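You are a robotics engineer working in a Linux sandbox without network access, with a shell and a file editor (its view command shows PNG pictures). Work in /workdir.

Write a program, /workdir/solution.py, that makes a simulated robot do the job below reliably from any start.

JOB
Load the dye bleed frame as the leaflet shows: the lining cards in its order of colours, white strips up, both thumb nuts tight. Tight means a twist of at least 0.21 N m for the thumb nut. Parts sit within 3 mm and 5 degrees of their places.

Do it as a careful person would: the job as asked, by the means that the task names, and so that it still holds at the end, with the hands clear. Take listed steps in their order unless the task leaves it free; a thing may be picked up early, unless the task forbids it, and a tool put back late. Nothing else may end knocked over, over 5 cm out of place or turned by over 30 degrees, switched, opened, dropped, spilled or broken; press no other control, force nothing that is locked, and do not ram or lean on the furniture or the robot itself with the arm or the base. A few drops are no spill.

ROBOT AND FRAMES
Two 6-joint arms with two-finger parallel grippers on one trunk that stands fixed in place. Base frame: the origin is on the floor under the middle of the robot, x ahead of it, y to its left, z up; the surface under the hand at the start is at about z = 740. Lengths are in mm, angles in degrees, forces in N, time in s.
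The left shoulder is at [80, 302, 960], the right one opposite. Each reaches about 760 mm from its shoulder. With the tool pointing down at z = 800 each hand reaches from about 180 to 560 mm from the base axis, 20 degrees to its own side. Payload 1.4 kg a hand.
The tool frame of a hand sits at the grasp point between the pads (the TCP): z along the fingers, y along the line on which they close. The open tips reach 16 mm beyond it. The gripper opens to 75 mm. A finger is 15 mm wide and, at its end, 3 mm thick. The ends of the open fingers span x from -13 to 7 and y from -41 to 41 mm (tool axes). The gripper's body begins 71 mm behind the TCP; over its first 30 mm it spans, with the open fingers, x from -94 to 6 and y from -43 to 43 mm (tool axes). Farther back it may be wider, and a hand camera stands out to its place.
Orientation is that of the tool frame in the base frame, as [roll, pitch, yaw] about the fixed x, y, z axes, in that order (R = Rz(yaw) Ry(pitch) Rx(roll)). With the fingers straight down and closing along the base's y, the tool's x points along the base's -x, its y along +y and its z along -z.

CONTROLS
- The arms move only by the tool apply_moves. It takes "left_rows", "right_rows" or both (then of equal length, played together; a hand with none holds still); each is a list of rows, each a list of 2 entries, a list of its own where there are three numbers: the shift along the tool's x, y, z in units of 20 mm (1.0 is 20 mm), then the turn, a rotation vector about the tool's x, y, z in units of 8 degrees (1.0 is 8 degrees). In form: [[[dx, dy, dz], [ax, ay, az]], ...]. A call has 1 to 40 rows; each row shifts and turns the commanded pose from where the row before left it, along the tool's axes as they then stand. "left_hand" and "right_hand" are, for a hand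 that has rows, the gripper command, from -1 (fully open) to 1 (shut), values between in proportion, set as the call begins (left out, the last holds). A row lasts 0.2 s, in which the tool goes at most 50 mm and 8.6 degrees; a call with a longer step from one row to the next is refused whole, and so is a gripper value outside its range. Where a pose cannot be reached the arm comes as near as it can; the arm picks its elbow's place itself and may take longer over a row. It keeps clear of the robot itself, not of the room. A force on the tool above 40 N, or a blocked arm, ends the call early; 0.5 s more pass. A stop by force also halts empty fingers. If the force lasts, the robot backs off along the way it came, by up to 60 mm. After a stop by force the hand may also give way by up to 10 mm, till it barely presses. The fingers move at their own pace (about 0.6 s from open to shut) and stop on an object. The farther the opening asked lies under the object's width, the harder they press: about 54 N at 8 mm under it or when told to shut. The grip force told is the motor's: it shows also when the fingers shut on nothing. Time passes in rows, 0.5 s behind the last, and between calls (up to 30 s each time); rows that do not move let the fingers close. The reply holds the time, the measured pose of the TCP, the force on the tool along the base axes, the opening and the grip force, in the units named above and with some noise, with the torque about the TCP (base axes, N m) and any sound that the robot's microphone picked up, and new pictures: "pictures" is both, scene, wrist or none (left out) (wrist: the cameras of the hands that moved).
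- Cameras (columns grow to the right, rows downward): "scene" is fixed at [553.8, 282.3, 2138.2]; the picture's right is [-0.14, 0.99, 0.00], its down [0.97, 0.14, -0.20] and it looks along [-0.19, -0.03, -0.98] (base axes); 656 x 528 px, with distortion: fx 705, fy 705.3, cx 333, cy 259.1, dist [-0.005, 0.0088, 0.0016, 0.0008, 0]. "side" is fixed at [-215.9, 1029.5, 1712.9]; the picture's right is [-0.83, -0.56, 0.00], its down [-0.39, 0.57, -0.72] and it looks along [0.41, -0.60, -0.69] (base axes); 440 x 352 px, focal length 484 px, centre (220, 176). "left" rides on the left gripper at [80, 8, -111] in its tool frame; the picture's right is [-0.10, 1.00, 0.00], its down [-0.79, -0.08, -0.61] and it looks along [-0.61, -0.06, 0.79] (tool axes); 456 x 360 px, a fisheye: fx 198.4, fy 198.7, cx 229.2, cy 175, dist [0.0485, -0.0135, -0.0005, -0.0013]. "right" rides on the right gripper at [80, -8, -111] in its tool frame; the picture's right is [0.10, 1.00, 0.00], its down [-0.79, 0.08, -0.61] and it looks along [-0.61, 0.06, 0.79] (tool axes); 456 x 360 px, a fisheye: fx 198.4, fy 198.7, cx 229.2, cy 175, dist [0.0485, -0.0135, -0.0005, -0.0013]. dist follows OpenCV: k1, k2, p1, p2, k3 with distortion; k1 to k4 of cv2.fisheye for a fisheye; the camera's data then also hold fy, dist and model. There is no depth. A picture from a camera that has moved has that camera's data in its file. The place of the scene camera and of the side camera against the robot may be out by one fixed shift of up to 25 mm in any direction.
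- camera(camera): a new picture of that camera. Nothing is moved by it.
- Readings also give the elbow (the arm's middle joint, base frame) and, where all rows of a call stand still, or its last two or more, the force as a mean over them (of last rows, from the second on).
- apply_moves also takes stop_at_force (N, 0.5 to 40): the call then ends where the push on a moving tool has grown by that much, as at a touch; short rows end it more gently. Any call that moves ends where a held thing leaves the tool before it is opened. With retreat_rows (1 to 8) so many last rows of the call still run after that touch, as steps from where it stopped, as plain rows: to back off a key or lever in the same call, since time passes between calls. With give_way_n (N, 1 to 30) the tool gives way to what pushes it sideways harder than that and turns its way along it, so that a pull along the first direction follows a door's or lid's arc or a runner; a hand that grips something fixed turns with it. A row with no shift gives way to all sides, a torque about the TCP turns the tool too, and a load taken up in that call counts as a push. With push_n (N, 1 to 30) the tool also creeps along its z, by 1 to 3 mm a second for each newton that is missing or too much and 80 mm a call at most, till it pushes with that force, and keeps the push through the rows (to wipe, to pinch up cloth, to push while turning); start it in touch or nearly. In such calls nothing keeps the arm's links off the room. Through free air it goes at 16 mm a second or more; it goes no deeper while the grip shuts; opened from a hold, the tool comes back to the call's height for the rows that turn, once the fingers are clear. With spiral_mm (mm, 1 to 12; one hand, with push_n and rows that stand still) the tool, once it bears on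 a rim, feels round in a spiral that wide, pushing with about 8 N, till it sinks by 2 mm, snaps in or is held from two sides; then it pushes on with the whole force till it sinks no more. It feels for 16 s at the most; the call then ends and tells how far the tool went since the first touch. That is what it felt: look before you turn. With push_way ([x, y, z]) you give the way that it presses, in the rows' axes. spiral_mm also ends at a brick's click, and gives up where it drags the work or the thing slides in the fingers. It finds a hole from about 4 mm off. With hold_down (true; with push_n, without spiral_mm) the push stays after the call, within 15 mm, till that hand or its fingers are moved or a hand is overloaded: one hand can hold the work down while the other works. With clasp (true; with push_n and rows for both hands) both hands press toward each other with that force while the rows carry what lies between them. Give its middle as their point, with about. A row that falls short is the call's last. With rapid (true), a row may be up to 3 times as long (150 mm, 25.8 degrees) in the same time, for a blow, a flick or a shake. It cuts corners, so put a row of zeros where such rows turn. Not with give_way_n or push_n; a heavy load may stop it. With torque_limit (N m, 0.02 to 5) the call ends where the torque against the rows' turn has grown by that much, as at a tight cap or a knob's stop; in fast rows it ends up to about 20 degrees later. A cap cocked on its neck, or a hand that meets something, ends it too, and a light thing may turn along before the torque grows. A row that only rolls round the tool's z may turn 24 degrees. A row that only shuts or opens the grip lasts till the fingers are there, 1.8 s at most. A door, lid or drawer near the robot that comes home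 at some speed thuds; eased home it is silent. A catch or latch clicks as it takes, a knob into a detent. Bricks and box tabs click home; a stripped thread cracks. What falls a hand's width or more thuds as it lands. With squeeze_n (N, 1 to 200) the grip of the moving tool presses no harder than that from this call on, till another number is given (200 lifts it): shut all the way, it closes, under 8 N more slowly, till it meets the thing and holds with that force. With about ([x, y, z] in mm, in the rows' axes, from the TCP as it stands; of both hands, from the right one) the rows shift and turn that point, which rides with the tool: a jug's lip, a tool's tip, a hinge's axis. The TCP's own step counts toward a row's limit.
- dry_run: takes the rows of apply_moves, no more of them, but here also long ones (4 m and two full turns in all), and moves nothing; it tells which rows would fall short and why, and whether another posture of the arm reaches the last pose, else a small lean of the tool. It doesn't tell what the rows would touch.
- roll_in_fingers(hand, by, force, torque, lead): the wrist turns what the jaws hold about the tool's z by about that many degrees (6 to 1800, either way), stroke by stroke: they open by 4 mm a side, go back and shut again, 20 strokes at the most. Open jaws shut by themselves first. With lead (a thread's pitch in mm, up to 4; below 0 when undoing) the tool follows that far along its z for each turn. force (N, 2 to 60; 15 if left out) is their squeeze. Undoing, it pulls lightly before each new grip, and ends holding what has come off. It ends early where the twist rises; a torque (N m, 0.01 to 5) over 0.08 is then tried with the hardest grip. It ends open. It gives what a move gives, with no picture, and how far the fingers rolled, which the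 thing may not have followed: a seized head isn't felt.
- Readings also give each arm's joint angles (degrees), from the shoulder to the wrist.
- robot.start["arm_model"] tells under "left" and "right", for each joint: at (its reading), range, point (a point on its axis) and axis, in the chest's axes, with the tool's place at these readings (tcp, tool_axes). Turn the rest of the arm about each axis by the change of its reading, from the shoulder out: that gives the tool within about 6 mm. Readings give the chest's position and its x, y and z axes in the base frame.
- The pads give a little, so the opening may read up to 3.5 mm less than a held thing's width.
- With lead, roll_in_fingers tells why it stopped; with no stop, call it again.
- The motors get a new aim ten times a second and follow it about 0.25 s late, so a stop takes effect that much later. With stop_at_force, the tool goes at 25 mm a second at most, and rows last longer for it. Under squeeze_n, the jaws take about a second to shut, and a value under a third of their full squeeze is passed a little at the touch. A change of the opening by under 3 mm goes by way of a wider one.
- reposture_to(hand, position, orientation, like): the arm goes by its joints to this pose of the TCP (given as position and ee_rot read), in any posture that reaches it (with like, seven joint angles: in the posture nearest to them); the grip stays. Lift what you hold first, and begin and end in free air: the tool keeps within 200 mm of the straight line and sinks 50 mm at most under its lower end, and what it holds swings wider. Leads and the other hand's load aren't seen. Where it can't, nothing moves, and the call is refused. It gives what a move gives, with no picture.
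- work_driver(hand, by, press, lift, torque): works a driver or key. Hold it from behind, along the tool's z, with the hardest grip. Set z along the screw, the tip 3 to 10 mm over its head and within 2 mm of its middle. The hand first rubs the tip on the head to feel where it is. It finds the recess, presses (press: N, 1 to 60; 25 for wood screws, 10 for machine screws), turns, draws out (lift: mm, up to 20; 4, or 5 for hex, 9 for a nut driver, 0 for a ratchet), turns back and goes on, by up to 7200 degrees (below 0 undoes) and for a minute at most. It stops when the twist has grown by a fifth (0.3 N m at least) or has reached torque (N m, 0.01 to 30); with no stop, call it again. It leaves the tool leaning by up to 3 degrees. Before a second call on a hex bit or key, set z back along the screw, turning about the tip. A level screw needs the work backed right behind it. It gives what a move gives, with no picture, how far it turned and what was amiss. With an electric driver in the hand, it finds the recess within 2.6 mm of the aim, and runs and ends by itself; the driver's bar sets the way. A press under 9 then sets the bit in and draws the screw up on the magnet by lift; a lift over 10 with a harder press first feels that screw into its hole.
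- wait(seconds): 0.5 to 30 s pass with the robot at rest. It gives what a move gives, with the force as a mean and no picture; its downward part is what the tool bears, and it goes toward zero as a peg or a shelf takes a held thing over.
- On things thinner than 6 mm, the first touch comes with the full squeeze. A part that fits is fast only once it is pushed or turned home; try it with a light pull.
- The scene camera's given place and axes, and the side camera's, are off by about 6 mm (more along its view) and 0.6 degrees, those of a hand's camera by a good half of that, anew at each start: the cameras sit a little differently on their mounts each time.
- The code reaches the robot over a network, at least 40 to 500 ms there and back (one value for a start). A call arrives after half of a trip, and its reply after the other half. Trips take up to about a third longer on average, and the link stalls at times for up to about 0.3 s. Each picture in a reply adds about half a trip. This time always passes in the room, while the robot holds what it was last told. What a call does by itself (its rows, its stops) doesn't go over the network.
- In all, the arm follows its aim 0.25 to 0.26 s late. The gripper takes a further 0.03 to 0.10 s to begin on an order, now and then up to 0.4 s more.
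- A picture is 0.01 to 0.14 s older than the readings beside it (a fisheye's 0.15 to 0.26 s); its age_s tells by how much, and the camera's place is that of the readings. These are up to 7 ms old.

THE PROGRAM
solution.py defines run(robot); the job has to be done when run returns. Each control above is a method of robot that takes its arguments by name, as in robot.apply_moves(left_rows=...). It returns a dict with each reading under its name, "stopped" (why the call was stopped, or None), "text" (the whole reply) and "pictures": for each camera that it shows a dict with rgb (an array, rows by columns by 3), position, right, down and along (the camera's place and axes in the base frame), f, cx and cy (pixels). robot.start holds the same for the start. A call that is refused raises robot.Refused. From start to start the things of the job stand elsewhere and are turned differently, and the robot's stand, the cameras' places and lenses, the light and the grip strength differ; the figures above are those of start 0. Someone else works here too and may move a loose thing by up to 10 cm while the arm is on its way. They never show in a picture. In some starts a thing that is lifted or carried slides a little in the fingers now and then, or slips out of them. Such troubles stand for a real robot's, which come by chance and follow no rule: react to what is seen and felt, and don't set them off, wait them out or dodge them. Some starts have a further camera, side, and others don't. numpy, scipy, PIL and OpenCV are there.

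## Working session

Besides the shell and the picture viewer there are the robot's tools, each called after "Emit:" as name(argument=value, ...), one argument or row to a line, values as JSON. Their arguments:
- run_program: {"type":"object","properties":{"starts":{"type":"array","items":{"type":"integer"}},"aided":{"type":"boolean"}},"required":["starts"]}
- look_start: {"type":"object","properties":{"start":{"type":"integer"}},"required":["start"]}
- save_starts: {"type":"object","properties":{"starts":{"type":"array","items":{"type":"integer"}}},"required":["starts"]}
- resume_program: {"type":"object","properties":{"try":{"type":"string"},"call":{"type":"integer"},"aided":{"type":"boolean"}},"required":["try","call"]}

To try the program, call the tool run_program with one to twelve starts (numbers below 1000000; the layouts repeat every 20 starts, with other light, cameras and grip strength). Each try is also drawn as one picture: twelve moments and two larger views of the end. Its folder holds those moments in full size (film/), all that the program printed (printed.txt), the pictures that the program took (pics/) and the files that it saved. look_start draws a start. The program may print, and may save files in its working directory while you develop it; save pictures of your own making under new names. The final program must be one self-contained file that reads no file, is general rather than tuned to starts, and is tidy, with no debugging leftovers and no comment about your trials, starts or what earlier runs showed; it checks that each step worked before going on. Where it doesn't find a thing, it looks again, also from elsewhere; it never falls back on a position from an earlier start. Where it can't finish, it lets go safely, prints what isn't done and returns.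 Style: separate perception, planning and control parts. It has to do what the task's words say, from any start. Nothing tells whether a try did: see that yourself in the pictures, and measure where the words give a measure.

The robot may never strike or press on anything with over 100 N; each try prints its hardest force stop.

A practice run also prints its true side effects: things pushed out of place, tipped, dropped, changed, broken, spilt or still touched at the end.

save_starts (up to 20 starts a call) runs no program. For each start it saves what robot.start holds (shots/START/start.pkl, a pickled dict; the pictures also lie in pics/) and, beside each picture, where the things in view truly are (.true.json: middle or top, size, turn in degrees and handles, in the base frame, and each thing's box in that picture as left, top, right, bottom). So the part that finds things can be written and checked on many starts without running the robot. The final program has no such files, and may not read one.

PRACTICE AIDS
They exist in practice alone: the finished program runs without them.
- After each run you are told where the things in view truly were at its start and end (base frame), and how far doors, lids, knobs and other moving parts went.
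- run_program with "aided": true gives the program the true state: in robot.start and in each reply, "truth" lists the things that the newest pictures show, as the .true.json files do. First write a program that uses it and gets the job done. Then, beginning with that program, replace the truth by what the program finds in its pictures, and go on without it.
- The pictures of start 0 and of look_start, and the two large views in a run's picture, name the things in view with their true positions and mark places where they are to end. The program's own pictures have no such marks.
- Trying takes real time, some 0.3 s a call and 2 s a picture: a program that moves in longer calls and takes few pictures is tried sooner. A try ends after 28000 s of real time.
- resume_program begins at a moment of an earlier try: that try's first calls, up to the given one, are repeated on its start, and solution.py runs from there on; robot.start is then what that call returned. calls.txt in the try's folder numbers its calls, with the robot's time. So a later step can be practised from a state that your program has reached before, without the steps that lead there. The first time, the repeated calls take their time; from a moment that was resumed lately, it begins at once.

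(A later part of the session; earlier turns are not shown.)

```bash
cd /workdir && ls runs | grep 019 && for s in 0 2 14 18; do echo "--- $s"; grep "FILL\|CAUGHT\|NOT DOWN\|SLID\|TROUBLE\|FORCE\|TEXT\|seated" runs/019_start$s/out.txt | cut -c1-170 | head -40; done
```

```text
019_start0
019_start10
019_start11
019_start14
019_start15
019_start17
019_start18
019_start2
--- 0
  80.5 #24 === FILL 0 pin
 107.0 #39     SLID from sup 0.84 ev 14
 144.0 #73     seated pin [ 0.33 -0.33  1.77  0.83  0.01 -0.  ] sup 0.79 ev 11 z 4.9 v026
 144.0 #73 === FILL 1 pin
 169.5 #87   TEXT stopped in row 1 (left hand): the held thing left the tool; the commanded pose is now the measured one
 169.5 #87 !!! TROUBLE the left arm was stopped: stopped in row 1 (left hand): the held thing left the tool; the commanded pose is now the measured one
 176.9 #92 === FILL 1 pin
 221.7 #117     seated pin [-0.37 -1.08 -0.42 -0.91  0.02 -0.  ] sup 0.98 ev 19 z 3.5 v043
 221.7 #117 === FILL 2 pin
 261.1 #145     seated pin [-0.87  1.27 -1.17  0.66 -0.23 -0.  ] sup 0.63 ev 3 z 3.0 v056
 261.1 #145 === FILL 3 pin
 261.1 #145 !!! TROUBLE no pin is to be seen
 268.0 #149 === FILL 3 pin
 268.0 #149 !!! TROUBLE no pin is to be seen
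 268.0 #150 === FILL 3 pin
 268.0 #150 !!! TROUBLE no pin is to be seen
--- 2
  85.4 #24 === FILL 0 pin
 130.5 #52     seated pin [-1.12 -0.07  0.73 -0.08  0.02 -0.  ] sup 0.91 ev 12 z 4.5 v024
 130.5 #52 === FILL 1 pin
 183.1 #82     seated pin [ 0.11  0.15  0.82 -0.31  0.43 -0.  ] sup 0.79 ev 8 z 4.5 v037
 183.1 #82 === FILL 2 pin
 213.0 #97   TEXT stopped in row 1 (left hand): the held thing left the tool; the commanded pose is now the measured one
 213.0 #97 !!! TROUBLE the left arm was stopped: stopped in row 1 (left hand): the held thing left the tool; the commanded pose is now the measured one
 221.5 #102 === FILL 2 pin
 262.9 #119   FORCE [-0.6 -0.2 23.5]
 265.4 #121   FORCE [-1.4  0.6 23.1]
 267.9 #123   FORCE [-1.   0.4 22.8]
 292.9 #142   CAUGHT 18.0 pin
 333.2 #172   CAUGHT 18.0 pin
 374.0 #202   CAUGHT 18.0 pin
 414.3 #232   CAUGHT 18.0 pin
 454.8 #262   CAUGHT 18.0 pin
 495.6 #292   CAUGHT 18.0 pin
 535.9 #322   CAUGHT 18.0 pin
 576.5 #352   CAUGHT 18.0 pin
 578.3 #353 !!! TROUBLE the pin does not go in
 586.8 #356   TEXT stopped in row 1 (left hand): the held thing left the tool; the commanded pose is now the measured one
 586.8 #356 !!! TROUBLE the left arm was stopped: stopped in row 1 (left hand): the held thing left the tool; the commanded pose is now the measured one
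 596.9 #361 === FILL 2 pin
 596.9 #361 !!! TROUBLE no pin is to be seen
--- 14
  81.2 #24 === FILL 0 pin
 109.5 #41     SLID from sup 0.50 ev 2
 109.5 #41   CAUGHT 18.0 pin
 131.9 #59   NOT DOWN
 157.9 #81   NOT DOWN
 179.4 #99   NOT DOWN
 197.0 #113   NOT DOWN
 219.7 #132   NOT DOWN
 238.1 #147   NOT DOWN
 257.8 #163   NOT DOWN
 259.5 #164 !!! TROUBLE the pin does not go in
 279.1 #175 === FILL 0 pin
 319.1 #194     SLID from sup 0.43 ev 2
 319.1 #194   CAUGHT 18.0 pin
 340.7 #211   NOT DOWN
 361.6 #228   NOT DOWN
 380.3 #243   NOT DOWN
 402.7 #261   NOT DOWN
 425.6 #280   NOT DOWN
 444.3 #295   NOT DOWN
 481.7 #329   CAUGHT 18.0 pin
 483.3 #330 !!! TROUBLE the pin does not go in
 503.8 #340 === FILL 0 pin
 524.1 #345 !!! TROUBLE the pin is not where it was
 534.8 #349 === FILL 0 pin
 555.1 #354 !!! TROUBLE the pin is not where it was
--- 18
  77.5 #24 === FILL 0 pin
 106.0 #45     SLID from sup 0.51 ev 2
 106.0 #45   CAUGHT 18.0 pin
 126.0 #62   NOT DOWN
 150.7 #84   NOT DOWN
 174.9 #105   NOT DOWN
 197.8 #125   NOT DOWN
 215.9 #140   NOT DOWN
 237.4 #159   NOT DOWN
 256.3 #175   NOT DOWN
 258.3 #176 !!! TROUBLE the pin does not go in
 274.8 #186 === FILL 0 pin
 328.4 #217     seated pin [-1.45  0.18 -0.68  1.36 -0.1  -0.  ] sup 0.76 ev 10 z 3.8 v103
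 328.4 #217 === FILL 1 pin
 361.8 #242   CAUGHT 18.0 pin
 379.1 #257     seated pin [-0.23 -0.92 -1.06 -0.07 -0.42  0.  ] sup 0.88 ev 8 z 4.4 v123
 379.1 #257 === FILL 2 pin
 415.1 #282     seated pin [ 0.08 -0.05 -0.78 -0.08  0.22  0.  ] sup 1.00 ev 23 z 4.1 v136
 415.1 #282 === FILL 3 pin
 415.1 #282 !!! TROUBLE no pin is to be seen
 422.6 #286 === FILL 3 pin
 422.6 #286 !!! TROUBLE no pin is to be seen
 422.6 #287 === FILL 3 pin
 422.6 #287 !!! TROUBLE no pin is to be seen
```

View /workdir/runs/019_start11/film.png

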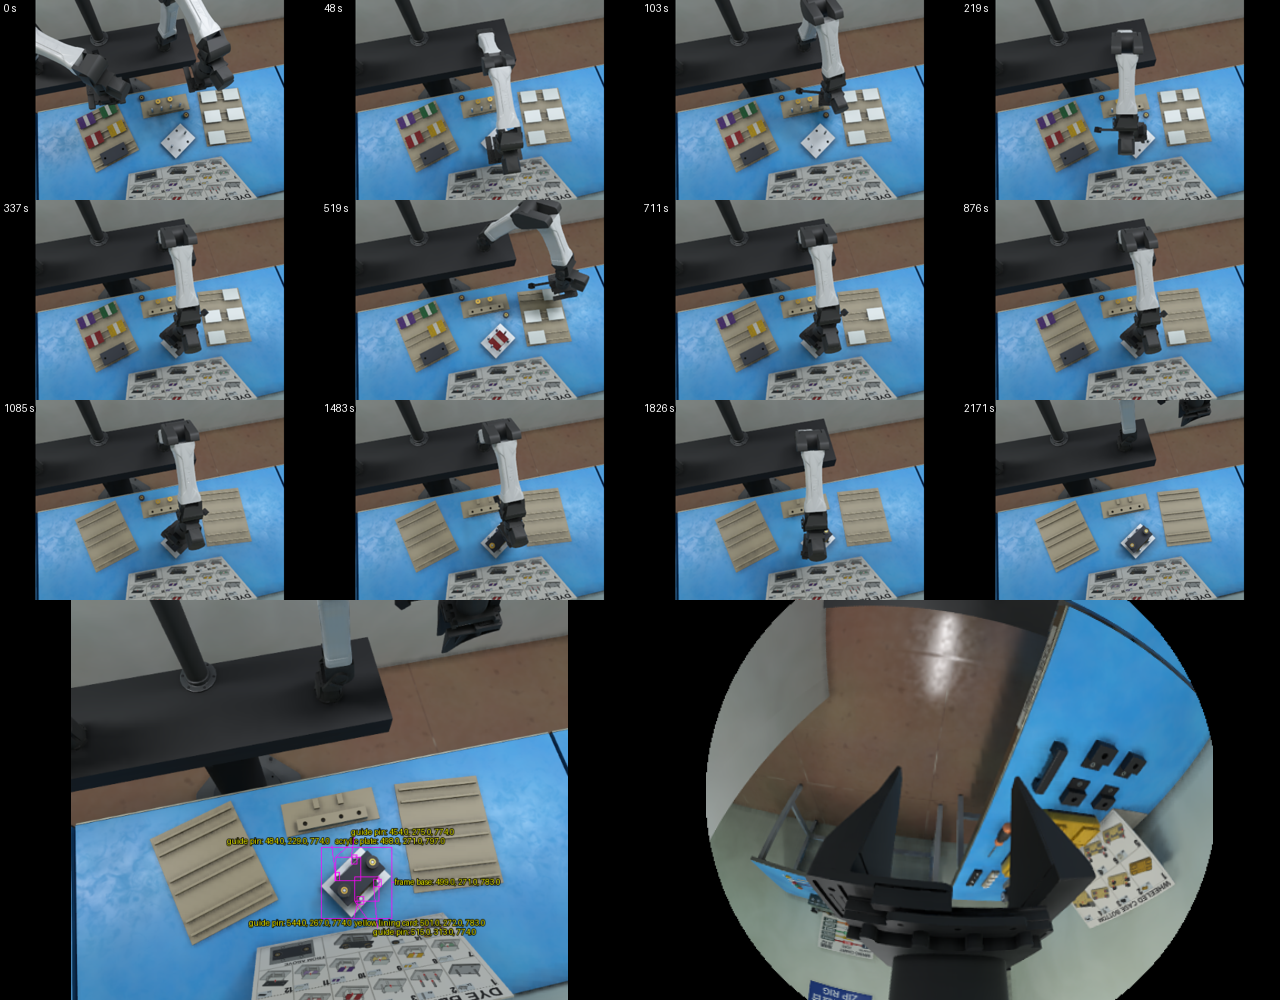

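```bash
cd /workdir && cat src/60_control.py src/35_kit.py
```

```text
# ======================================================================================
# Control: one arm, moved in true bench coordinates in spite of its joints' friction.
# ======================================================================================

ROW_SHIFT, ROW_TURN, MOST_ROWS = 20.0, 8.0, 40
STILL = [[0.0, 0.0, 0.0], [0.0, 0.0, 0.0]]
JOINT_SCATTER = np.array([0.07, 0.17, 0.22, 0.17, 0.12, 0.10])
JOINT_SETS = [np.array(moving) for moving in itertools.product([False, True], repeat=6) if any(moving)]


class Arm:
    """Keeps track of the commanded pose and learns how far each joint trails its command.
    `load` is the part in the fingers, with its pose in the tool frame."""

    def __init__(self, robot, side):
        self.robot, self.side = robot, side
        self.calibration = Calibration(side)
        self.lead_up = np.array([0.21, 0.66, 0.40, 0.22, 0.24, 0.25])
        self.lead_down = np.array([-0.21, -0.90, -0.58, -0.36, -0.24, -0.25])
        self.read(robot.start)
        self.aim, self.aim_known = forward(side, self.joints), True
        self.load = None

    def read(self, reply):
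        side = self.side
        pose = shift(*reply[side + "_position"])
        pose[:3, :3] = Rotation.from_euler("xyz", reply[side + "_ee_rot"], degrees=True).as_matrix()
        self.reply, self.joints = reply, inverse(side, pose)
        self.opening = reply[side + "_grip_width"]
        self.force = np.array(reply[side + "_contact_force"], float)
        self.moment = np.array(reply[side + "_moment"], float)

    @property
    def pose(self):
        return self.calibration.tool(self.joints)

    @property
    def load_shape(self):
        return self.load.kind.solids, self.pose @ self.load.pose

    def spheres(self):
        hand = hand_spheres(3 * round(self.opening / 3))
        return np.vstack([hand, moved_spheres(self.load.pose, part_spheres(self.load.kind))]) if self.load else hand

    def holds(self, kind):
        return -4 < self.opening - kind.width < 0.8

    def twist(self):
        """The torque against a clockwise turn about the vertical, from its part about the tool's z."""
        along = self.pose[:3, 2]
        return self.moment @ along / along[2]

    def look(self):
        self.play([STILL], pictures="wrist")
        picture, mount = self.reply["pictures"][self.side], self.calibration.mount
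        return View(picture, self.pose @ mount, hand_mask(picture, mount, self.opening))

    def watch_load(self, view, hidden_by=(), clear=False):
        """Checks how the load sits in the fingers. Only a `clear` view may refine what is known."""
        if not self.holds(self.load.kind):
            raise Trouble(f"the {self.load.kind.name} has left the fingers")
        steady, slid = fit_held(view, self.load.kind, self.load_shape[1], hidden_by)
        if slid or (clear and steady.support > LEAST_SUPPORT):
            self.load.pose = inv(self.pose) @ (slid or steady).pose

    def rows_to(self, joints):
        """Rows that take the commanded pose to these joint angles, rounded as the robot rounds."""
        goal, rows = forward(self.side, joints.clip(JOINT_LOW + 0.3, JOINT_HIGH - 0.3)), []
        step = as_step(inv(self.aim) @ goal)
        for left in range(int(max(norm(step[:3]) / 48, norm(step[3:]) / 8.3)) + 1, 0, -1):
            step = as_step(inv(self.aim) @ goal) / left
            step = np.r_[step[:3].round(1), step[3:].round(2)]
            self.aim = self.aim @ motion(step)
            rows.append([(step[:3] / ROW_SHIFT).tolist(), (step[3:] / ROW_TURN).tolist()])
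        return rows

    def play(self, rows, **options):
        for first in range(0, len(rows), MOST_ROWS):
            self.read(self.robot.apply_moves(**{self.side + "_rows": rows[first:first + MOST_ROWS]}, **options))
            if self.reply["stopped"]:
                self.aim, self.aim_known = forward(self.side, self.joints), False
                raise Trouble(f"the {self.side} arm was stopped: {self.reply['stopped']}")

    def take_aim(self):
        """After a stop, makes the commanded pose known again. The hand must be in free air."""
        self.aim, self.aim_known = forward(self.side, self.joints + self.lead(0)), True
        self.read(self.robot.reposture_to(
            hand=self.side, position=self.aim[:3, 3].tolist(),
            orientation=Rotation.from_matrix(self.aim[:3, :3]).as_euler("xyz", degrees=True).tolist()))

    def lead(self, way):
        """By how much the command must lead joints that move up (1), down (-1) or stay (0)."""
        return (self.lead_up + self.lead_down) / 2 + way * (self.lead_up - self.lead_down) / 2

    def learn_lead(self, way):
        surprise = (inverse(self.side, self.aim) - self.joints - self.lead(way)).clip(-0.4, 0.4)
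        surprise *= 0.12 * np.abs(way)
        self.lead_up += surprise * np.where(way > 0, 1.0, 0.4)
        self.lead_down += surprise * np.where(way < 0, 1.0, 0.4)

    def follow(self, path, in_touch=False):
        """Moves through joint angles, one row each."""
        rows, trailing, start = [], self.joints, self.joints
        for joints in path:
            trailing = trailing.clip(joints - 0.12, joints + 0.12)
            way = (joints - trailing) / 0.12
            rows += self.rows_to(joints + self.lead(way))
        self.play(rows)
        if self.aim_known and not in_touch:
            self.learn_lead(np.sign(way) * (way * (joints - start) > 1.5))

    def glide(self, goal, stride=8.0, in_touch=False):
        """Moves the tool straight to a pose, by `stride` mm a row."""
        self.follow([self.calibration.joints(pose) for pose in straight(self.pose, goal, stride)], in_touch)

    def rise(self, height, stride=8.0):
        self.follow(np.linspace(self.joints, raised(self, self.joints, height), int(height / stride) + 2)[1:], True)

    def miss(self, goal, point):
        """What is left of the way to a pose: the shift of a point of the tool, and the turn."""
        return np.r_[apply(goal, point) - apply(self.pose, point), as_step(goal @ inv(self.pose))[3:]]

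    def effects(self, point):
        return joint_effects(self.side, self.joints + self.calibration.offsets, apply(self.pose, point))

    def aiming_miss(self, goal, point, hover):
        """The miss that would be left if the shoulder alone lowered the point to the pose, and
        the joints' effects on it. Its third entry is the miss of the height of hovering."""
        effects, along_dip = self.effects(point), np.eye(6)
        along_dip[:2, 2] = -effects[:2, 1] / effects[2, 1]
        return along_dip @ self.miss(goal, point) + [0, 0, hover, 0, 0, 0], along_dip @ effects

    def settle(self, goal, point, tolerance, hover=0.0, tries=10):
        """Brings a point of the tool to where the pose has it, moving as few joints as will do."""
        for attempt in range(tries + 1):
            miss, effects = self.aiming_miss(goal, point, hover)
            if within(miss / tolerance / (1 + 0.05 * attempt)):
                return True
            if attempt < tries:
                step = steadiest_step(effects / np.reshape(tolerance, (6, 1)), miss / tolerance)
                self.nudge(step)
        return False

    def nudge(self, step):
        goal = self.joints + step + self.lead(np.sign(step))
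        self.play(self.rows_to((inverse(self.side, self.aim) + goal) / 2) + self.rows_to(goal))

    def dip(self, point, height):
        """Lowers a point of the tool to a height by the shoulder alone, which strays least."""
        step = np.zeros(6)
        step[1] = (BENCH + height - apply(self.pose, point)[2]) / self.effects(point)[2, 1]
        self.follow([self.joints + share * step for share in (0.25, 0.5, 0.75, 1.0)], in_touch=True)

    def open(self, opening):
        self.play([STILL] * 2, **{self.side + "_hand": float(np.clip(1 - 2 * opening / FULL_OPENING, -1, 1))})

    def let_go(self):
        kind, self.load = self.load.kind, None
        self.open(kind.width + 10)

    def shut(self, squeeze):
        self.play([STILL] * 9, squeeze_n=squeeze, **{self.side + "_hand": 1.0})


def straight(start, goal, stride):
    shifted, turned = goal[:3, 3] - start[:3, 3], as_step(goal @ inv(start))[3:]
    count = int(max(norm(shifted) / stride, norm(turned) / min(7.0, stride / 2))) + 1
    return [shift(*(start[:3, 3] + share * shifted)) @ turn(*(share * turned)) @ shift(*-start[:3, 3]) @ start
            for share in np.arange(1, count + 1) / count]


def within(miss):
    """Whether a miss, in units of its tolerances, is small enough."""
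    return max(norm(miss[:2]), abs(miss[2]), norm(miss[3:5]), abs(miss[5])) < 1


def steadiest_step(effects, miss):
    """The joint step that leaves the least miss, counting the scatter of every joint it moves."""
    scatter = np.square(effects * JOINT_SCATTER).sum(axis=0)
    best_cost, best = np.inf, None
    for moving in JOINT_SETS:
        step = np.zeros(6)
        used = effects[:, moving]
        step[moving] = np.linalg.solve(used.T @ used + 0.02 * np.eye(moving.sum()), used.T @ miss)
        cost = np.square(miss - effects @ step).sum() + scatter[moving].sum()
        if cost < best_cost:
            best_cost, best = cost, step
    return best


# ======================================================================================
# The kit. A part's frame lies in the middle of its underside, x along its length.
# ======================================================================================


class Kind:
    """A kind of thing: its solids, the height of its upper face, its width, and the turn after
    which it looks the same (0 for round things)."""

    def __init__(self, name, solids, face, width, period=180):
        self.name, self.solids, self.face, self.width, self.period = name, solids, face, width, period
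        self.is_round = period == 0


HOLES = [(27.0, 35.0), (27.0, -35.0), (-27.0, 35.0), (-27.0, -35.0)]
STUDS = [(43.0, 0.0), (-43.0, 0.0)]
DECK, HOLE_FLOOR, PIN_TOP, STUD_TOP, TRAY_FLOOR, RAIL_TOP = 18.0, 4.0, 64.0, 86.0, 4.0, 12.0

MOUTHS = [Mark(5.4, DECK, *hole) for hole in HOLES]
SHANKS = [Rod(4, DECK, STUD_TOP, *stud) for stud in STUDS]
BASE = Kind("base", [Block(129.6, 95.7, 0, DECK, tint="filled")] + MOUTHS + SHANKS
            + [Block(14, 70, 0, DECK - 1, end, traced=None, tint="plain") for end in (-52, 52)], DECK, 96)
PIN = Kind("pin", [Rod(5, 0, 60, traced=("sides", "top", "bottom"), chamfer=1.5)], 60, 10, 0)
PLATE = Kind("plate", [Block(76, 58, 0, 6, traced="all", tint="pale")], 6, 58)
CARDS = {colour: Kind(colour + " card", [Block(75, 57, 0, 3, traced="all", tint=colour),
                                         Block(19, 57, 3, 3, tone=1, tint="plain")], 3, 57)
         for colour in ("red", "green", "yellow", "purple")}
TOP_PLATE = Kind("top plate", [Block(116, 56, 0, 8, traced="all", tone=-1, tint="dark")]
                 + [Mark(4.7, 8, *stud, tone=0) for stud in STUDS], 8, 56)
WASHER = Kind("washer", [Rod(12, 0, 3, traced=("top", "bottom"), tint="yellow"), Mark(4.5, 3, tone=0)], 3, 24, 0)
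NUT = Kind("thumb nut", [Rod(14, 5, 16, traced=("sides", "top", "bottom"), tone=-1, tint="dark"),
                         Rod(9, 0, 5, traced=(), tone=-1), Mark(6.9, 16, tone=1, tint="yellow"), Mark(4.3, 16)],
           16, 28, 0)
LOOSE_PARTS = {**dict.fromkeys(CARDS.values(), 1), TOP_PLATE: 1, PLATE: 5, NUT: 2, WASHER: 2}

TRAY_ROWS = (-100.0, 0.0, 100.0)
RAILS = [row + side for row in TRAY_ROWS for side in (-16.0, 16.0)]
RAIL = Kind("rail", [Block(20, 5.6, 0, RAIL_TOP - TRAY_FLOOR)], RAIL_TOP - TRAY_FLOOR, 5.6)
TRAY = Kind("tray", [Block(210, 270, 0, TRAY_FLOOR, tint="filled")]
            + [Block(189, 5.6, TRAY_FLOOR, RAIL_TOP, 0, rail) for rail in RAILS], TRAY_FLOOR, 210)
PIN_SOCKETS = [(x, 21.5) for x in (-66.0, -22.0, 22.0, 66.0)]
WASHER_STANDS = [(-30.0, -25.0), (30.0, -25.0)]
PIN_TRAY = Kind("pin tray", [Block(228, 83, 0, TRAY_FLOOR, tint="filled"), Block(168, 26, TRAY_FLOOR, 18, 0, 21.5)]
                + [Block(14, 26, TRAY_FLOOR, RAIL_TOP, *stand, traced=None, tint="yellow") for stand in WASHER_STANDS],
                TRAY_FLOOR, 83, 360)
LEAFLET_HEIGHT, LEAFLET_SLOPE, LEAFLET_ROW = 303.0, 60.0, 88.0
LEAFLET = Kind("leaflet", [Block(LEAFLET_HEIGHT, 425, -20, 0)], 0, 425, 360)
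```

```bash
cd /workdir && cat src/40_edges.py src/47_world.py
```

```text
# ======================================================================================
# Perception: pictures, and the fitting of outlines to their edges.
# ======================================================================================

EDGE_NOISE = 0.45
FAINTEST_EDGE = 0.03
LEAST_SUPPORT = 0.55


class View:
    """A picture with its camera's pose. `blind` marks the pixels that are to be ignored, `dark`
    those in which anything shows lighter than its background."""

    def __init__(self, picture, pose, blind=None):
        self.picture, self.pose = picture, pose
        self.rgb = picture["rgb"]
        self.light = cv2.GaussianBlur((self.rgb.astype(np.float32) / 255) ** 2.2, (0, 0), 0.6)
        self.dark = np.zeros(self.rgb.shape[:2], bool)
        self.blind = self.dark if blind is None else blind

    def tints(self):
        return tint_shares(self)

    def project(self, points):
        return project(self.picture, apply(inv(self.pose), points))

    def shows(self, pixels):
        rows, columns = self.blind.shape
        u, v = np.moveaxis(np.round(pixels).astype(int), -1, 0)
        inside = (u >= 3) & (u < columns - 3) & (v >= 3) & (v < rows - 3)
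        return inside & ~self.blind[np.clip(v, 0, rows - 1), np.clip(u, 0, columns - 1)]

    def covered(self, shapes):
        """The pixels that some (solids, pose) pairs cover."""
        mask = np.zeros(self.blind.shape, np.uint8)
        for solids, pose in shapes:
            for solid in solids:
                pixels = self.project(apply(pose, solid.corners()))
                cv2.fillConvexPoly(mask, cv2.convexHull(np.round(pixels).astype(np.int32)), 1)
        return mask > 0

    def without(self, shapes):
        """The same view, blind to what the shapes hide."""
        view = copy.copy(self)
        view.blind = self.blind | self.covered(shapes)
        return view

    def against(self, holes):
        """The same view, knowing of some dark holes and blind to their rims."""
        view = copy.copy(self)
        view.dark = self.covered(holes)
        view.blind = self.blind | (cv2.dilate(view.dark.astype(np.uint8), np.ones((5, 5), np.uint8)) > view.dark)
        return view

    def within(self, corners):
        """The same view, blind to what lies outside the convex hull of some points."""
        view, mask = copy.copy(self), np.zeros(self.blind.shape, np.uint8)
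        cv2.fillConvexPoly(mask, cv2.convexHull(np.round(self.project(corners)).astype(np.int32)), 1)
        view.blind = self.blind | (cv2.dilate(mask, np.ones((7, 7), np.uint8)) == 0)
        return view

    def contrast(self, pixels, normals, offsets, tones):
        """The change of light across edges, sampled along their normals at the given offsets."""
        across = np.r_[offsets - 0.5, offsets + 0.5]
        values = sample(self.light, pixels[:, None] + across[None, :, None] * normals[:, None])
        inner, outer = np.split(values, 2, axis=1)
        size = norm(inner - outer, axis=2)
        right_way = (inner - outer).sum(axis=2) * tones[:, None] >= 0
        return size * right_way, np.sqrt((inner + outer).mean(axis=2).clip(0) + 0.04)

    def edges(self, pixels, normals, tones, radius):
        """Where edges lie along each normal, and how strong they are (0 where there is none)."""
        offsets, (u, v) = np.arange(-radius - 0.5, radius + 0.51, 0.25), np.round(pixels).astype(int).T
        tones = np.where(self.dark[v, u], 1, tones)
        size, level = self.contrast(pixels, normals, offsets, tones)
        before, here, after = size[:, :-4], size[:, 2:-2], size[:, 4:]
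        peak = (here >= size[:, 1:-3]) & (here > size[:, 3:-1]) & (before > 0) & (after > 0)
        refined = 0.25 * (after - before) / np.maximum(2 * here - before - after, 1e-6)
        strength = here / level[:, 2:-2]
        return offsets[2:-2] + refined.clip(-0.3, 0.3), strength * (peak & (strength > FAINTEST_EDGE))


def camera_pose(picture):
    return np.vstack([np.column_stack([picture[name] for name in ("right", "down", "along", "position")]), [0, 0, 0, 1]])


def project(picture, points):
    """Pixels of points that are given in the camera's axes."""
    x, y, z = np.moveaxis(points, -1, 0)
    k = picture.get("dist", np.zeros(5))
    if picture.get("model") == "fisheye":
        radius = np.hypot(x, y) + 1e-9
        angle = np.arctan2(radius, z)
        scale = angle * np.polyval([k[3], k[2], k[1], k[0], 1.0], angle ** 2) / radius
        x, y = x * scale, y * scale
    else:
        x, y = x / np.maximum(z, 1.0), y / np.maximum(z, 1.0)
        square = np.minimum(x * x + y * y, 2.0)
        scale = np.polyval([k[4], k[1], k[0], 1.0], square)
        x, y = (x * scale + 2 * k[2] * x * y + k[3] * (square + 2 * x * x),
                y * scale + k[2] * (square + 2 * y * y) + 2 * k[3] * x * y)
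    return np.stack([picture["f"] * x + picture["cx"], picture.get("fy", picture["f"]) * y + picture["cy"]], -1)


def sample(image, pixels, interpolation=cv2.INTER_CUBIC):
    return cv2.remap(image, pixels.astype(np.float32), None, interpolation, borderMode=cv2.BORDER_REPLICATE)


def hand_mask(picture, mount, opening):
    """The pixels of a hand camera's picture that show the hand itself, or nothing."""
    mask = np.zeros(picture["rgb"].shape[:2], np.uint8)
    finger = np.vstack([FINGER_OUTLINE, FINGER_ROOT]) + [0, opening / 2, 0]
    for sign in (1, -1):
        corners = project(picture, apply(inv(mount), finger * [1, sign, 1]))
        cv2.fillPoly(mask, [np.round(corners).astype(np.int32)], 1)
    mask[int(project(picture, apply(inv(mount), [0, 0, -52]))[1]):] = 1
    rows, columns = np.indices(mask.shape)
    mask[np.hypot(columns - picture["cx"], rows - picture["cy"]) > 1.1 * picture["f"]] = 1
    return cv2.dilate(mask, np.ones((7, 7), np.uint8)) > 0


def visible_outline(view, solids, pose, others=()):
    """The outline of the solids without what they, other (solids, pose) pairs or the hand hide."""
    eye = apply(inv(pose), view.pose[:3, 3])
    outline = np.vstack([solid.outline(eye) for solid in solids])
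    outline = outline[view.shows(view.project(apply(pose, outline[:, :3])))]
    for group, place, margin in [(solids, pose, -0.3)] + [(*other, 1.2) for other in others]:
        into = inv(place) @ pose
        points, viewer = apply(into, outline[:, :3]), apply(into, eye)
        hidden = np.zeros(len(outline), bool)
        for solid in group:
            hidden |= hides(solid, viewer, points, margin)
        outline = outline[~hidden]
    return outline


def in_picture(view, outline, pose):
    """Pixels of an outline, and the normals that point out of the solid."""
    pixels = view.project(apply(pose, outline[:, :3]))
    along = unit(view.project(apply(pose, outline[:, :3] + 0.1 * outline[:, 3:6])) - pixels)
    return pixels, np.c_[-along[:, 1], along[:, 0]]


def search(view, solids, pose, ranges, others=(), pivot=ORIGIN):
    """The pose, among all combinations of six ranges of steps, whose outline meets most edges."""
    outline = visible_outline(view, solids, pose, others)
    if len(outline) < 6:
        return pose
    outline = outline[::1 + len(outline) // 150]
    _, normals = in_picture(view, outline, pose)
    smooth = cv2.GaussianBlur(np.sqrt(view.light), (0, 0), 0.9)
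    slopes = [cv2.Sobel(smooth, cv2.CV_32F, *order, scale=1 / 8) for order in ((1, 0), (0, 1))]
    shifts = np.array(list(itertools.product(*ranges[:3])), float)
    best_score, best = -np.inf, pose
    for turns in itertools.product(*ranges[3:]):
        turned = motion(np.r_[ORIGIN, turns], pivot)
        pixels = view.project(apply(pose, apply(turned, outline[:, :3])[None] + shifts[:, None]))
        du, dv = (sample(slope, pixels, cv2.INTER_LINEAR) for slope in slopes)
        across = du * normals[:, :1] + dv * normals[:, 1:]
        along = du * normals[:, 1:] - dv * normals[:, :1]
        size = norm(across, axis=2) * (across.sum(axis=2) * outline[:, 6] <= 0)
        size = (size - norm(along, axis=2)).clip(0)
        scores = (size / (size + 0.04) * view.shows(pixels)).mean(axis=1)
        if scores.max() > best_score:
            best_score, best = scores.max(), pose @ shift(*shifts[scores.argmax()]) @ turned
    return best


class Fit:
    """A fitted pose, the share of the outline that has an edge, the evidence that speaks for it
    (clear edges less missing ones), and the edges' information."""

    def __init__(self, pose, support=0.0, evidence=0.0, information=None):
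        self.pose, self.support, self.evidence, self.information = pose, support, evidence, information


def fit(view, solids, pose, spread, others=(), expected=None, radii=(3.0, 2.0, 1.25, 1.25), pivot=ORIGIN):
    """Moves the outline onto the picture's edges; `spread` ties its six freedoms to `expected`."""
    expected = pose if expected is None else expected
    stiffness = np.diag(1 / np.square(np.asarray(spread, float)))
    for radius in radii:
        outline = visible_outline(view, solids, pose, others)
        if len(outline) < 6:
            return Fit(pose)
        pixels, normals = in_picture(view, outline, pose)
        effects = np.column_stack([
            ((view.project(apply(pose @ motion(step, pivot), outline[:, :3])) - pixels) * normals).sum(axis=1)
            for step in 0.01 * np.eye(6)]) / 0.01
        offsets, strengths = view.edges(pixels, normals, outline[:, 6], radius)
        strayed, change, rows = as_step(inv(expected) @ pose, pivot), np.zeros(6), np.arange(len(outline))
        for scale in radius * np.array([0.7, 0.5, 0.35, 0.35]):
            misses = offsets - (effects @ change)[:, None]
            chosen = (np.sqrt(strengths) * np.exp(-(misses / radius) ** 2)).argmax(axis=1)
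            miss, strength = misses[rows, chosen], strengths[rows, chosen]
            weights = strength / (strength + 0.04) / (1 + (miss / scale) ** 2) ** 2 / EDGE_NOISE ** 2
            information = effects.T @ (weights[:, None] * effects)
            change = np.linalg.solve(information + stiffness,
                                     effects.T @ (weights * offsets[rows, chosen]) - stiffness @ strayed)
        pose = pose @ motion(change, pivot)
    met, clarity = (strength > 0) & (np.abs(miss) < 0.7), strength / (strength + 0.04) * np.exp(-(miss / 0.8) ** 2)
    return Fit(pose, met.mean(), np.sum(clarity - 0.3), information)


class Fingers:
    """The outline of both fingers at some opening."""

    planes = None

    def __init__(self, opening):
        corners = FINGER_OUTLINE + [0, opening / 2, 0]
        one = np.vstack([line(start, end, -1, trim=0.8) for start, end in zip(corners[:-1], corners[1:])])
        self.edges = np.vstack([one, reversed_outline(one * [1, -1, 1, 1, -1, 1, 1])])

    def outline(self, eye):
        return self.edges


def measure_mount(picture, side, opening):
    """The hand camera's true pose in the tool frame, from where it sees the fingers."""
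    view, fingers = View(picture, np.eye(4)), [Fingers(opening)]
    nominal = inv(camera_mount(side))
    start = search(view, fingers, nominal, [span(9), span(9), span(5, 5), [0], [0], [0]])
    found = fit(view, fingers, start, [4, 4, 4, 0.3, 0.3, 0.3], expected=nominal, radii=(5, 4, 3, 2, 1.25, 1.25))
    return inv(found.pose), found.support


# ======================================================================================
# Perception: what lies where on the bench, and what the leaflet says.
# ======================================================================================

BENCH_MIDDLE, BENCH_EXTENT = np.array([470.0, 0.0, BENCH]), (330, 900)
LEAST_MATCH = 0.2


class Trouble(Exception):
    """Something is not as it should be."""


def spot_leaflet(view):
    """The leaflet's pose, from its foot: a wide filled strip with bare bench before and beside it."""
    chart = Chart(view, shift(*BENCH_MIDDLE), (400, 900), 4)
    filled, seen, found = chart.share("filled"), chart.seen.astype(np.float32), []
    for yaw in span(12, 3):
        x, y, _ = np.moveaxis(apply(turn(z=-yaw), grid(100, 280, 4)), -1, 0)
        beyond = np.abs(y) - LEAFLET.width / 2
        areas = [(x > 0) & (x < 40) & (beyond < 0), (x < 0) & (x > -20) & (beyond < 0),
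                 (x > 0) & (x < 24) & (beyond > 10) & (beyond < 40)]
        strip, front, flanks = (mean_by(filled, weights) / mean_by(seen, weights).clip(0.5)
                                for weights in ((area / area.sum()).astype(np.float32) for area in areas))
        score = (strip - front - 0.5 * flanks) * (chart.points[..., 0] > 500)
        at = np.unravel_index(score.argmax(), score.shape)
        found.append((score[at], lying(*chart.points[at][:2], yaw)))
    return max(found, key=lambda match: match[0])[1] @ turn(y=-LEAFLET_SLOPE) @ shift(x=LEAFLET_HEIGHT / 2)


def read_leaflet(view, pose):
    """The cards' colours in the order of the leaflet's pictures, or None if it cannot be read."""
    chart = Chart(view, pose, (135, 205), 2)
    colour = np.log(sample(view.rgb, chart.pixels, cv2.INTER_LINEAR) + 8.0)
    hue = (colour[..., [0, 2]] - colour[..., [1]]).astype(np.float32)
    hue -= np.median(hue[chart.seen], axis=0) if chart.seen.any() else 0
    places = {}
    for name, red, blue, _ in PALETTE:
        if name in CARDS and name not in places:
            way = unit(np.array([red, blue]))
            purity = (hue @ way - 1.5 * np.abs(hue @ [-way[1], way[0]])).clip(0) * chart.seen
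            patches = cv2.blur(purity, (15, 7))
            if patches.max() < 0.05:
                return None
            places[name] = apply(inv(pose), chart.points[np.unravel_index(patches.argmax(), patches.shape)])
    if chart.seen[len(chart.seen) // 3:-10].mean() < 0.97:
        return None
    top = max(place[0] for place in places.values())
    return sorted(places, key=lambda name: (round((top - places[name][0]) / LEAFLET_ROW), -places[name][1]))


class Thing:
    def __init__(self, kind, pose):
        self.kind, self.pose = kind, pose

    @property
    def shape(self):
        return self.kind.solids, self.pose


class World:
    """The things on the bench, and the parts that are built in, with their poses on the base."""

    def __init__(self):
        self.outline = self.leaflet = self.base = None
        self.trays, self.loose, self.built = [], [], []
        self.full_sockets, self.drawn_trays = list(PIN_SOCKETS), []

    def frame(self):
        return [self.base.shape] + [(kind.solids, self.base.pose @ seat) for kind, seat in self.built]

    def posts(self, deck):
        """What stands up from a base with the given pose, and so may hide a part."""
        return [(SHANKS, deck)] + [(kind.solids, deck @ seat) for kind, seat in self.built if kind in (PIN, NUT)]

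    def shapes(self, but=None):
        if self.base is None:
            return []
        things = [self.leaflet] + self.trays + self.loose
        return self.frame()[but is self.base:] + [thing.shape for thing in things if thing is not but]

    def shapes_near(self, thing):
        return [shape for shape in self.shapes(thing) if norm((shape[1] - thing.pose)[:2, 3]) < 200]

    def floor(self, points, shapes, below=np.inf):
        """The height of the highest of the shapes under each point."""
        heights = np.zeros(len(points))
        for solids, pose in shapes:
            local = apply(inv(pose), points)
            for solid in solids:
                if height_of(pose) + solid.top < below:
                    heights = np.maximum(heights, solid.covers(local) * (height_of(pose) + solid.top))
        return heights

    def lying_on(self, tray):
        return [thing for thing in self.loose if tray.kind.solids[0].covers(apply(inv(tray.pose), thing.pose[:3, 3]))]

    def drawable_tray(self, thing):
        """The tray with rails that a part lies on, unless it has been drawn nearer before."""
        for tray in self.trays:
            if (tray.kind is TRAY and thing in self.lying_on(tray)
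                    and all(norm(tray.pose[:2, 3] - place) > 150 for place in self.drawn_trays)):
                return tray
        return None

    def take(self, thing):
        self.loose.remove(thing)
        for tray in self.trays if thing.kind is PIN else []:
            place = apply(inv(tray.pose), thing.pose[:3, 3])[:2]
            self.full_sockets = [socket for socket in self.full_sockets if norm(place - socket) > 15]

    def on_bench(self, kind):
        return lambda points: depth_within(self.outline, points) > kind.width / 2 - 25

    def survey(self, view):
        """Finds everything anew in a picture of the whole bench."""
        self.outline = Chart(view, shift(*BENCH_MIDDLE), BENCH_EXTENT, 4).bench_outline()
        self.leaflet = Thing(LEAFLET, spot_leaflet(view))
        view = view.within(np.c_[self.outline, np.full(len(self.outline), BENCH)]).without([self.leaflet.shape])
        fixtures = []
        for kind, count, cell in ((TRAY, 2, 4), (PIN_TRAY, 1, 3), (BASE, 1, 3)):
            known = [thing for thing in self.trays + [self.base] if thing and thing.kind is kind and self.stays(view, thing)]
            others = view.without([thing.shape for thing in fixtures + known])
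            fixtures += known + self.spot(others, kind, count - len(known), cell)
        if not fixtures or fixtures[-1].kind is not BASE:
            raise Trouble("the base is not to be seen")
        *self.trays, self.base = fixtures
        view = view.without(self.frame())
        self.loose = []
        for kind, count in LOOSE_PARTS.items():
            count -= sum(built is kind for built, _ in self.built)
            parts = self.spot(view, kind, count, 1.5 if kind.is_round else 3, RAIL_TOP * (kind is not NUT))
            view = view.without([part.shape for part in parts])
            self.loose += [self.rested(part, view) for part in parts]
        self.place_pins()

    def stays(self, view, thing):
        """Whether a big thing is still about where it was; its pose is brought up to date."""
        found = fit_level(view, thing.kind, thing.pose, 10, self.shapes_near(thing), 0.1)
        if found.support > 0.7:
            thing.pose = levelled(found.pose, 0.0)
        return found.support > 0.7

    def spot(self, view, kind, count, cell, height=0.0):
        """The likeliest things of a kind, judged by their colours and by their edges."""
        if not count:
            return []
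        matches = []
        for score, pose in spot(view, kind, BENCH_MIDDLE + height * UP, BENCH_EXTENT, cell, count + 3, self.on_bench(kind)):
            found = fit_level(view, kind, pose, 4, [], 0.1)
            matches.append((score * (0.2 + found.support), levelled(found.pose, height)))
        matches.sort(key=lambda match: -match[0])
        return [Thing(kind, pose) for score, pose in matches[:count] if score > LEAST_MATCH]

    def place_pins(self):
        self.loose = [thing for thing in self.loose if thing.kind is not PIN]
        for tray in self.trays:
            if tray.kind is PIN_TRAY:
                self.loose += [Thing(PIN, tray.pose @ shift(*socket, TRAY_FLOOR)) for socket in self.full_sockets]

    def support(self, kind, pose):
        """The height at which a part rests on the tray or bench beneath it."""
        feet = apply(pose, grid(0.3 * kind.width, (0.2 if kind.is_round else 0.4) * kind.width, 2).reshape(-1, 3))
        return self.floor(feet, [tray.shape for tray in self.trays]).max()

    def rested(self, thing, view):
        thing.pose = along_sight(view, thing.pose, self.support(thing.kind, thing.pose))
        return thing

    def move(self, thing, pose):
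        """Gives a thing a new pose; a tray takes along what lies on it."""
        for rider in self.lying_on(thing) if thing in self.trays else []:
            rider.pose = pose @ inv(thing.pose) @ rider.pose
        thing.pose = pose

    def locate(self, view, thing, doubt, hidden_by=()):
        """The fit of a level thing, sought by its edges near its pose, then by its colours within `doubt`."""
        others = self.shapes_near(thing) + list(hidden_by)
        found = fit_level(view, thing.kind, thing.pose, min(doubt, 10.0), others)
        if doubt > 10 and found.support < 0.75 and thing.kind.solids[0].tint:
            second = fit_level(view, thing.kind, spot_near(view.without(hidden_by), thing, doubt), 7, others)
            found = max(found, second, key=lambda one: one.support)
        return found if found.support > LEAST_SUPPORT else None

    def locate_base(self, view, doubt, hidden_by=()):
        """The base's pose as a hand sees it just now."""
        found = self.locate(view, self.base, doubt, hidden_by)
        if not found:
            raise Trouble("the base is not where it was")
        self.base.pose = levelled(found.pose, 0.0)
        return found.pose

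    def sight(self, view, thing, rough):
        """The fit of a big thing in all six freedoms; `rough` while the arm's errors are unknown."""
        kind, others = thing.kind, self.shapes_near(thing)
        start = spot_near(view, thing, 90 if rough else 25)
        steps = [span(16, 2), span(16, 2), span(14, 7)] if rough else [span(7.5, 1.5), span(7.5, 1.5), span(4, 4)]

        def riders(pose):
            return [(solids, pose @ inv(thing.pose) @ place) for solids, place in others]

        fits = []
        for yaw in np.arange(0, kind.period, 180):
            pose = search(view, kind.solids, start @ turn(z=yaw), steps + [[0], [0], span(4, 2)], riders(start))
            fits.append(fit(view, kind.solids, pose, [20, 20, 10, 4, 4, 10], riders(pose), radii=(5, 4, 3, 2, 1.25, 1.25)))
        found = max(fits, key=lambda one: one.support)
        return found if found.support > LEAST_SUPPORT else None


def along_sight(view, pose, height):
    """A pose moved along the line of sight to some height."""
    sight = pose[:3, 3] - view.pose[:3, 3]
    return shift(*sight * (height - height_of(pose)) / sight[2]) @ pose


def spot_near(view, thing, doubt):
    """The pose within `doubt` mm of a thing's own that matches its colours best."""
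    kind, size = thing.kind, doubt + thing.kind.solids[0].reach + 25
    (_, pose), = spot(view, kind, thing.pose[:3, 3], (size, size), size / 70, 1,
                      lambda points: norm(points[..., :2] - thing.pose[:2, 3], axis=-1) < doubt)
    back = yaw_of(thing.pose) - yaw_of(pose)
    return pose @ turn(z=back if kind.is_round else back - wrap(back, 180))


def fit_level(view, kind, pose, doubt, others, height_doubt=2.0):
    """The fit of a level thing whose place is known to within `doubt` mm."""
    steps, yaws = span(doubt, max(1.0, doubt / 10)), span(0 if kind.is_round else 4)
    start = search(view, kind.solids, pose, [steps, steps, [0], [0], [0], yaws], others)
    return fit(view, kind.solids, start, [6, 6, height_doubt, 0.5, 0.5, 0.01 if kind.is_round else 4], others)


def fit_seated(view, kind, seat, others):
    """The fit of a part at or somewhat above its seat."""
    start = search(view, kind.solids, seat, [span(1), span(1), np.arange(-2, 16, 0.5), [0], [0], [0]], others)
    return fit(view, kind.solids, start, [1, 1, 3, 2, 2, 0.01 if kind.is_round else 1.5], others)


def fit_held(view, kind, pose, others):
    """Two fits of a part in the fingers: where it was, and where it has slid or swung to (or None)."""
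    pivot, spin = min(kind.face, HANDLING[kind].tips + 5) * UP, 0.01 if kind.is_round else 1.0
    steady = fit(view, kind.solids, pose, [1.0, 0.5, 0.4 if kind is PIN else 1.0, 1.2, 1.3, spin], others, pivot=pivot)
    best, best_evidence = None, steady.evidence + 2
    ranges = [[span(2.4, 0.6), [0], np.arange(-5, 2.1), [0], span(10, 1), [0]]]
    if steady.support < 0.7 and kind is not PIN:
        ranges.append([span(9, 1.5), span(1.5, 1.5), span(7.5, 1.5), [0], span(30, 2), [0]])
    for steps in ranges:
        start = search(view, kind.solids, steady.pose, steps, others, pivot)
        found = fit(view, kind.solids, start, [1.0, 0.5, 1.0, 1.2, 2.0, spin], others, radii=(2, 1.25, 1.25), pivot=pivot)
        step = as_step(inv(steady.pose) @ found.pose, pivot)
        evidence = found.evidence - 0.6 * norm(step[:3]) - 0.25 * abs(step[4])
        if evidence > best_evidence and found.support > LEAST_SUPPORT:
            best, best_evidence = found, evidence
    return steady, best
```

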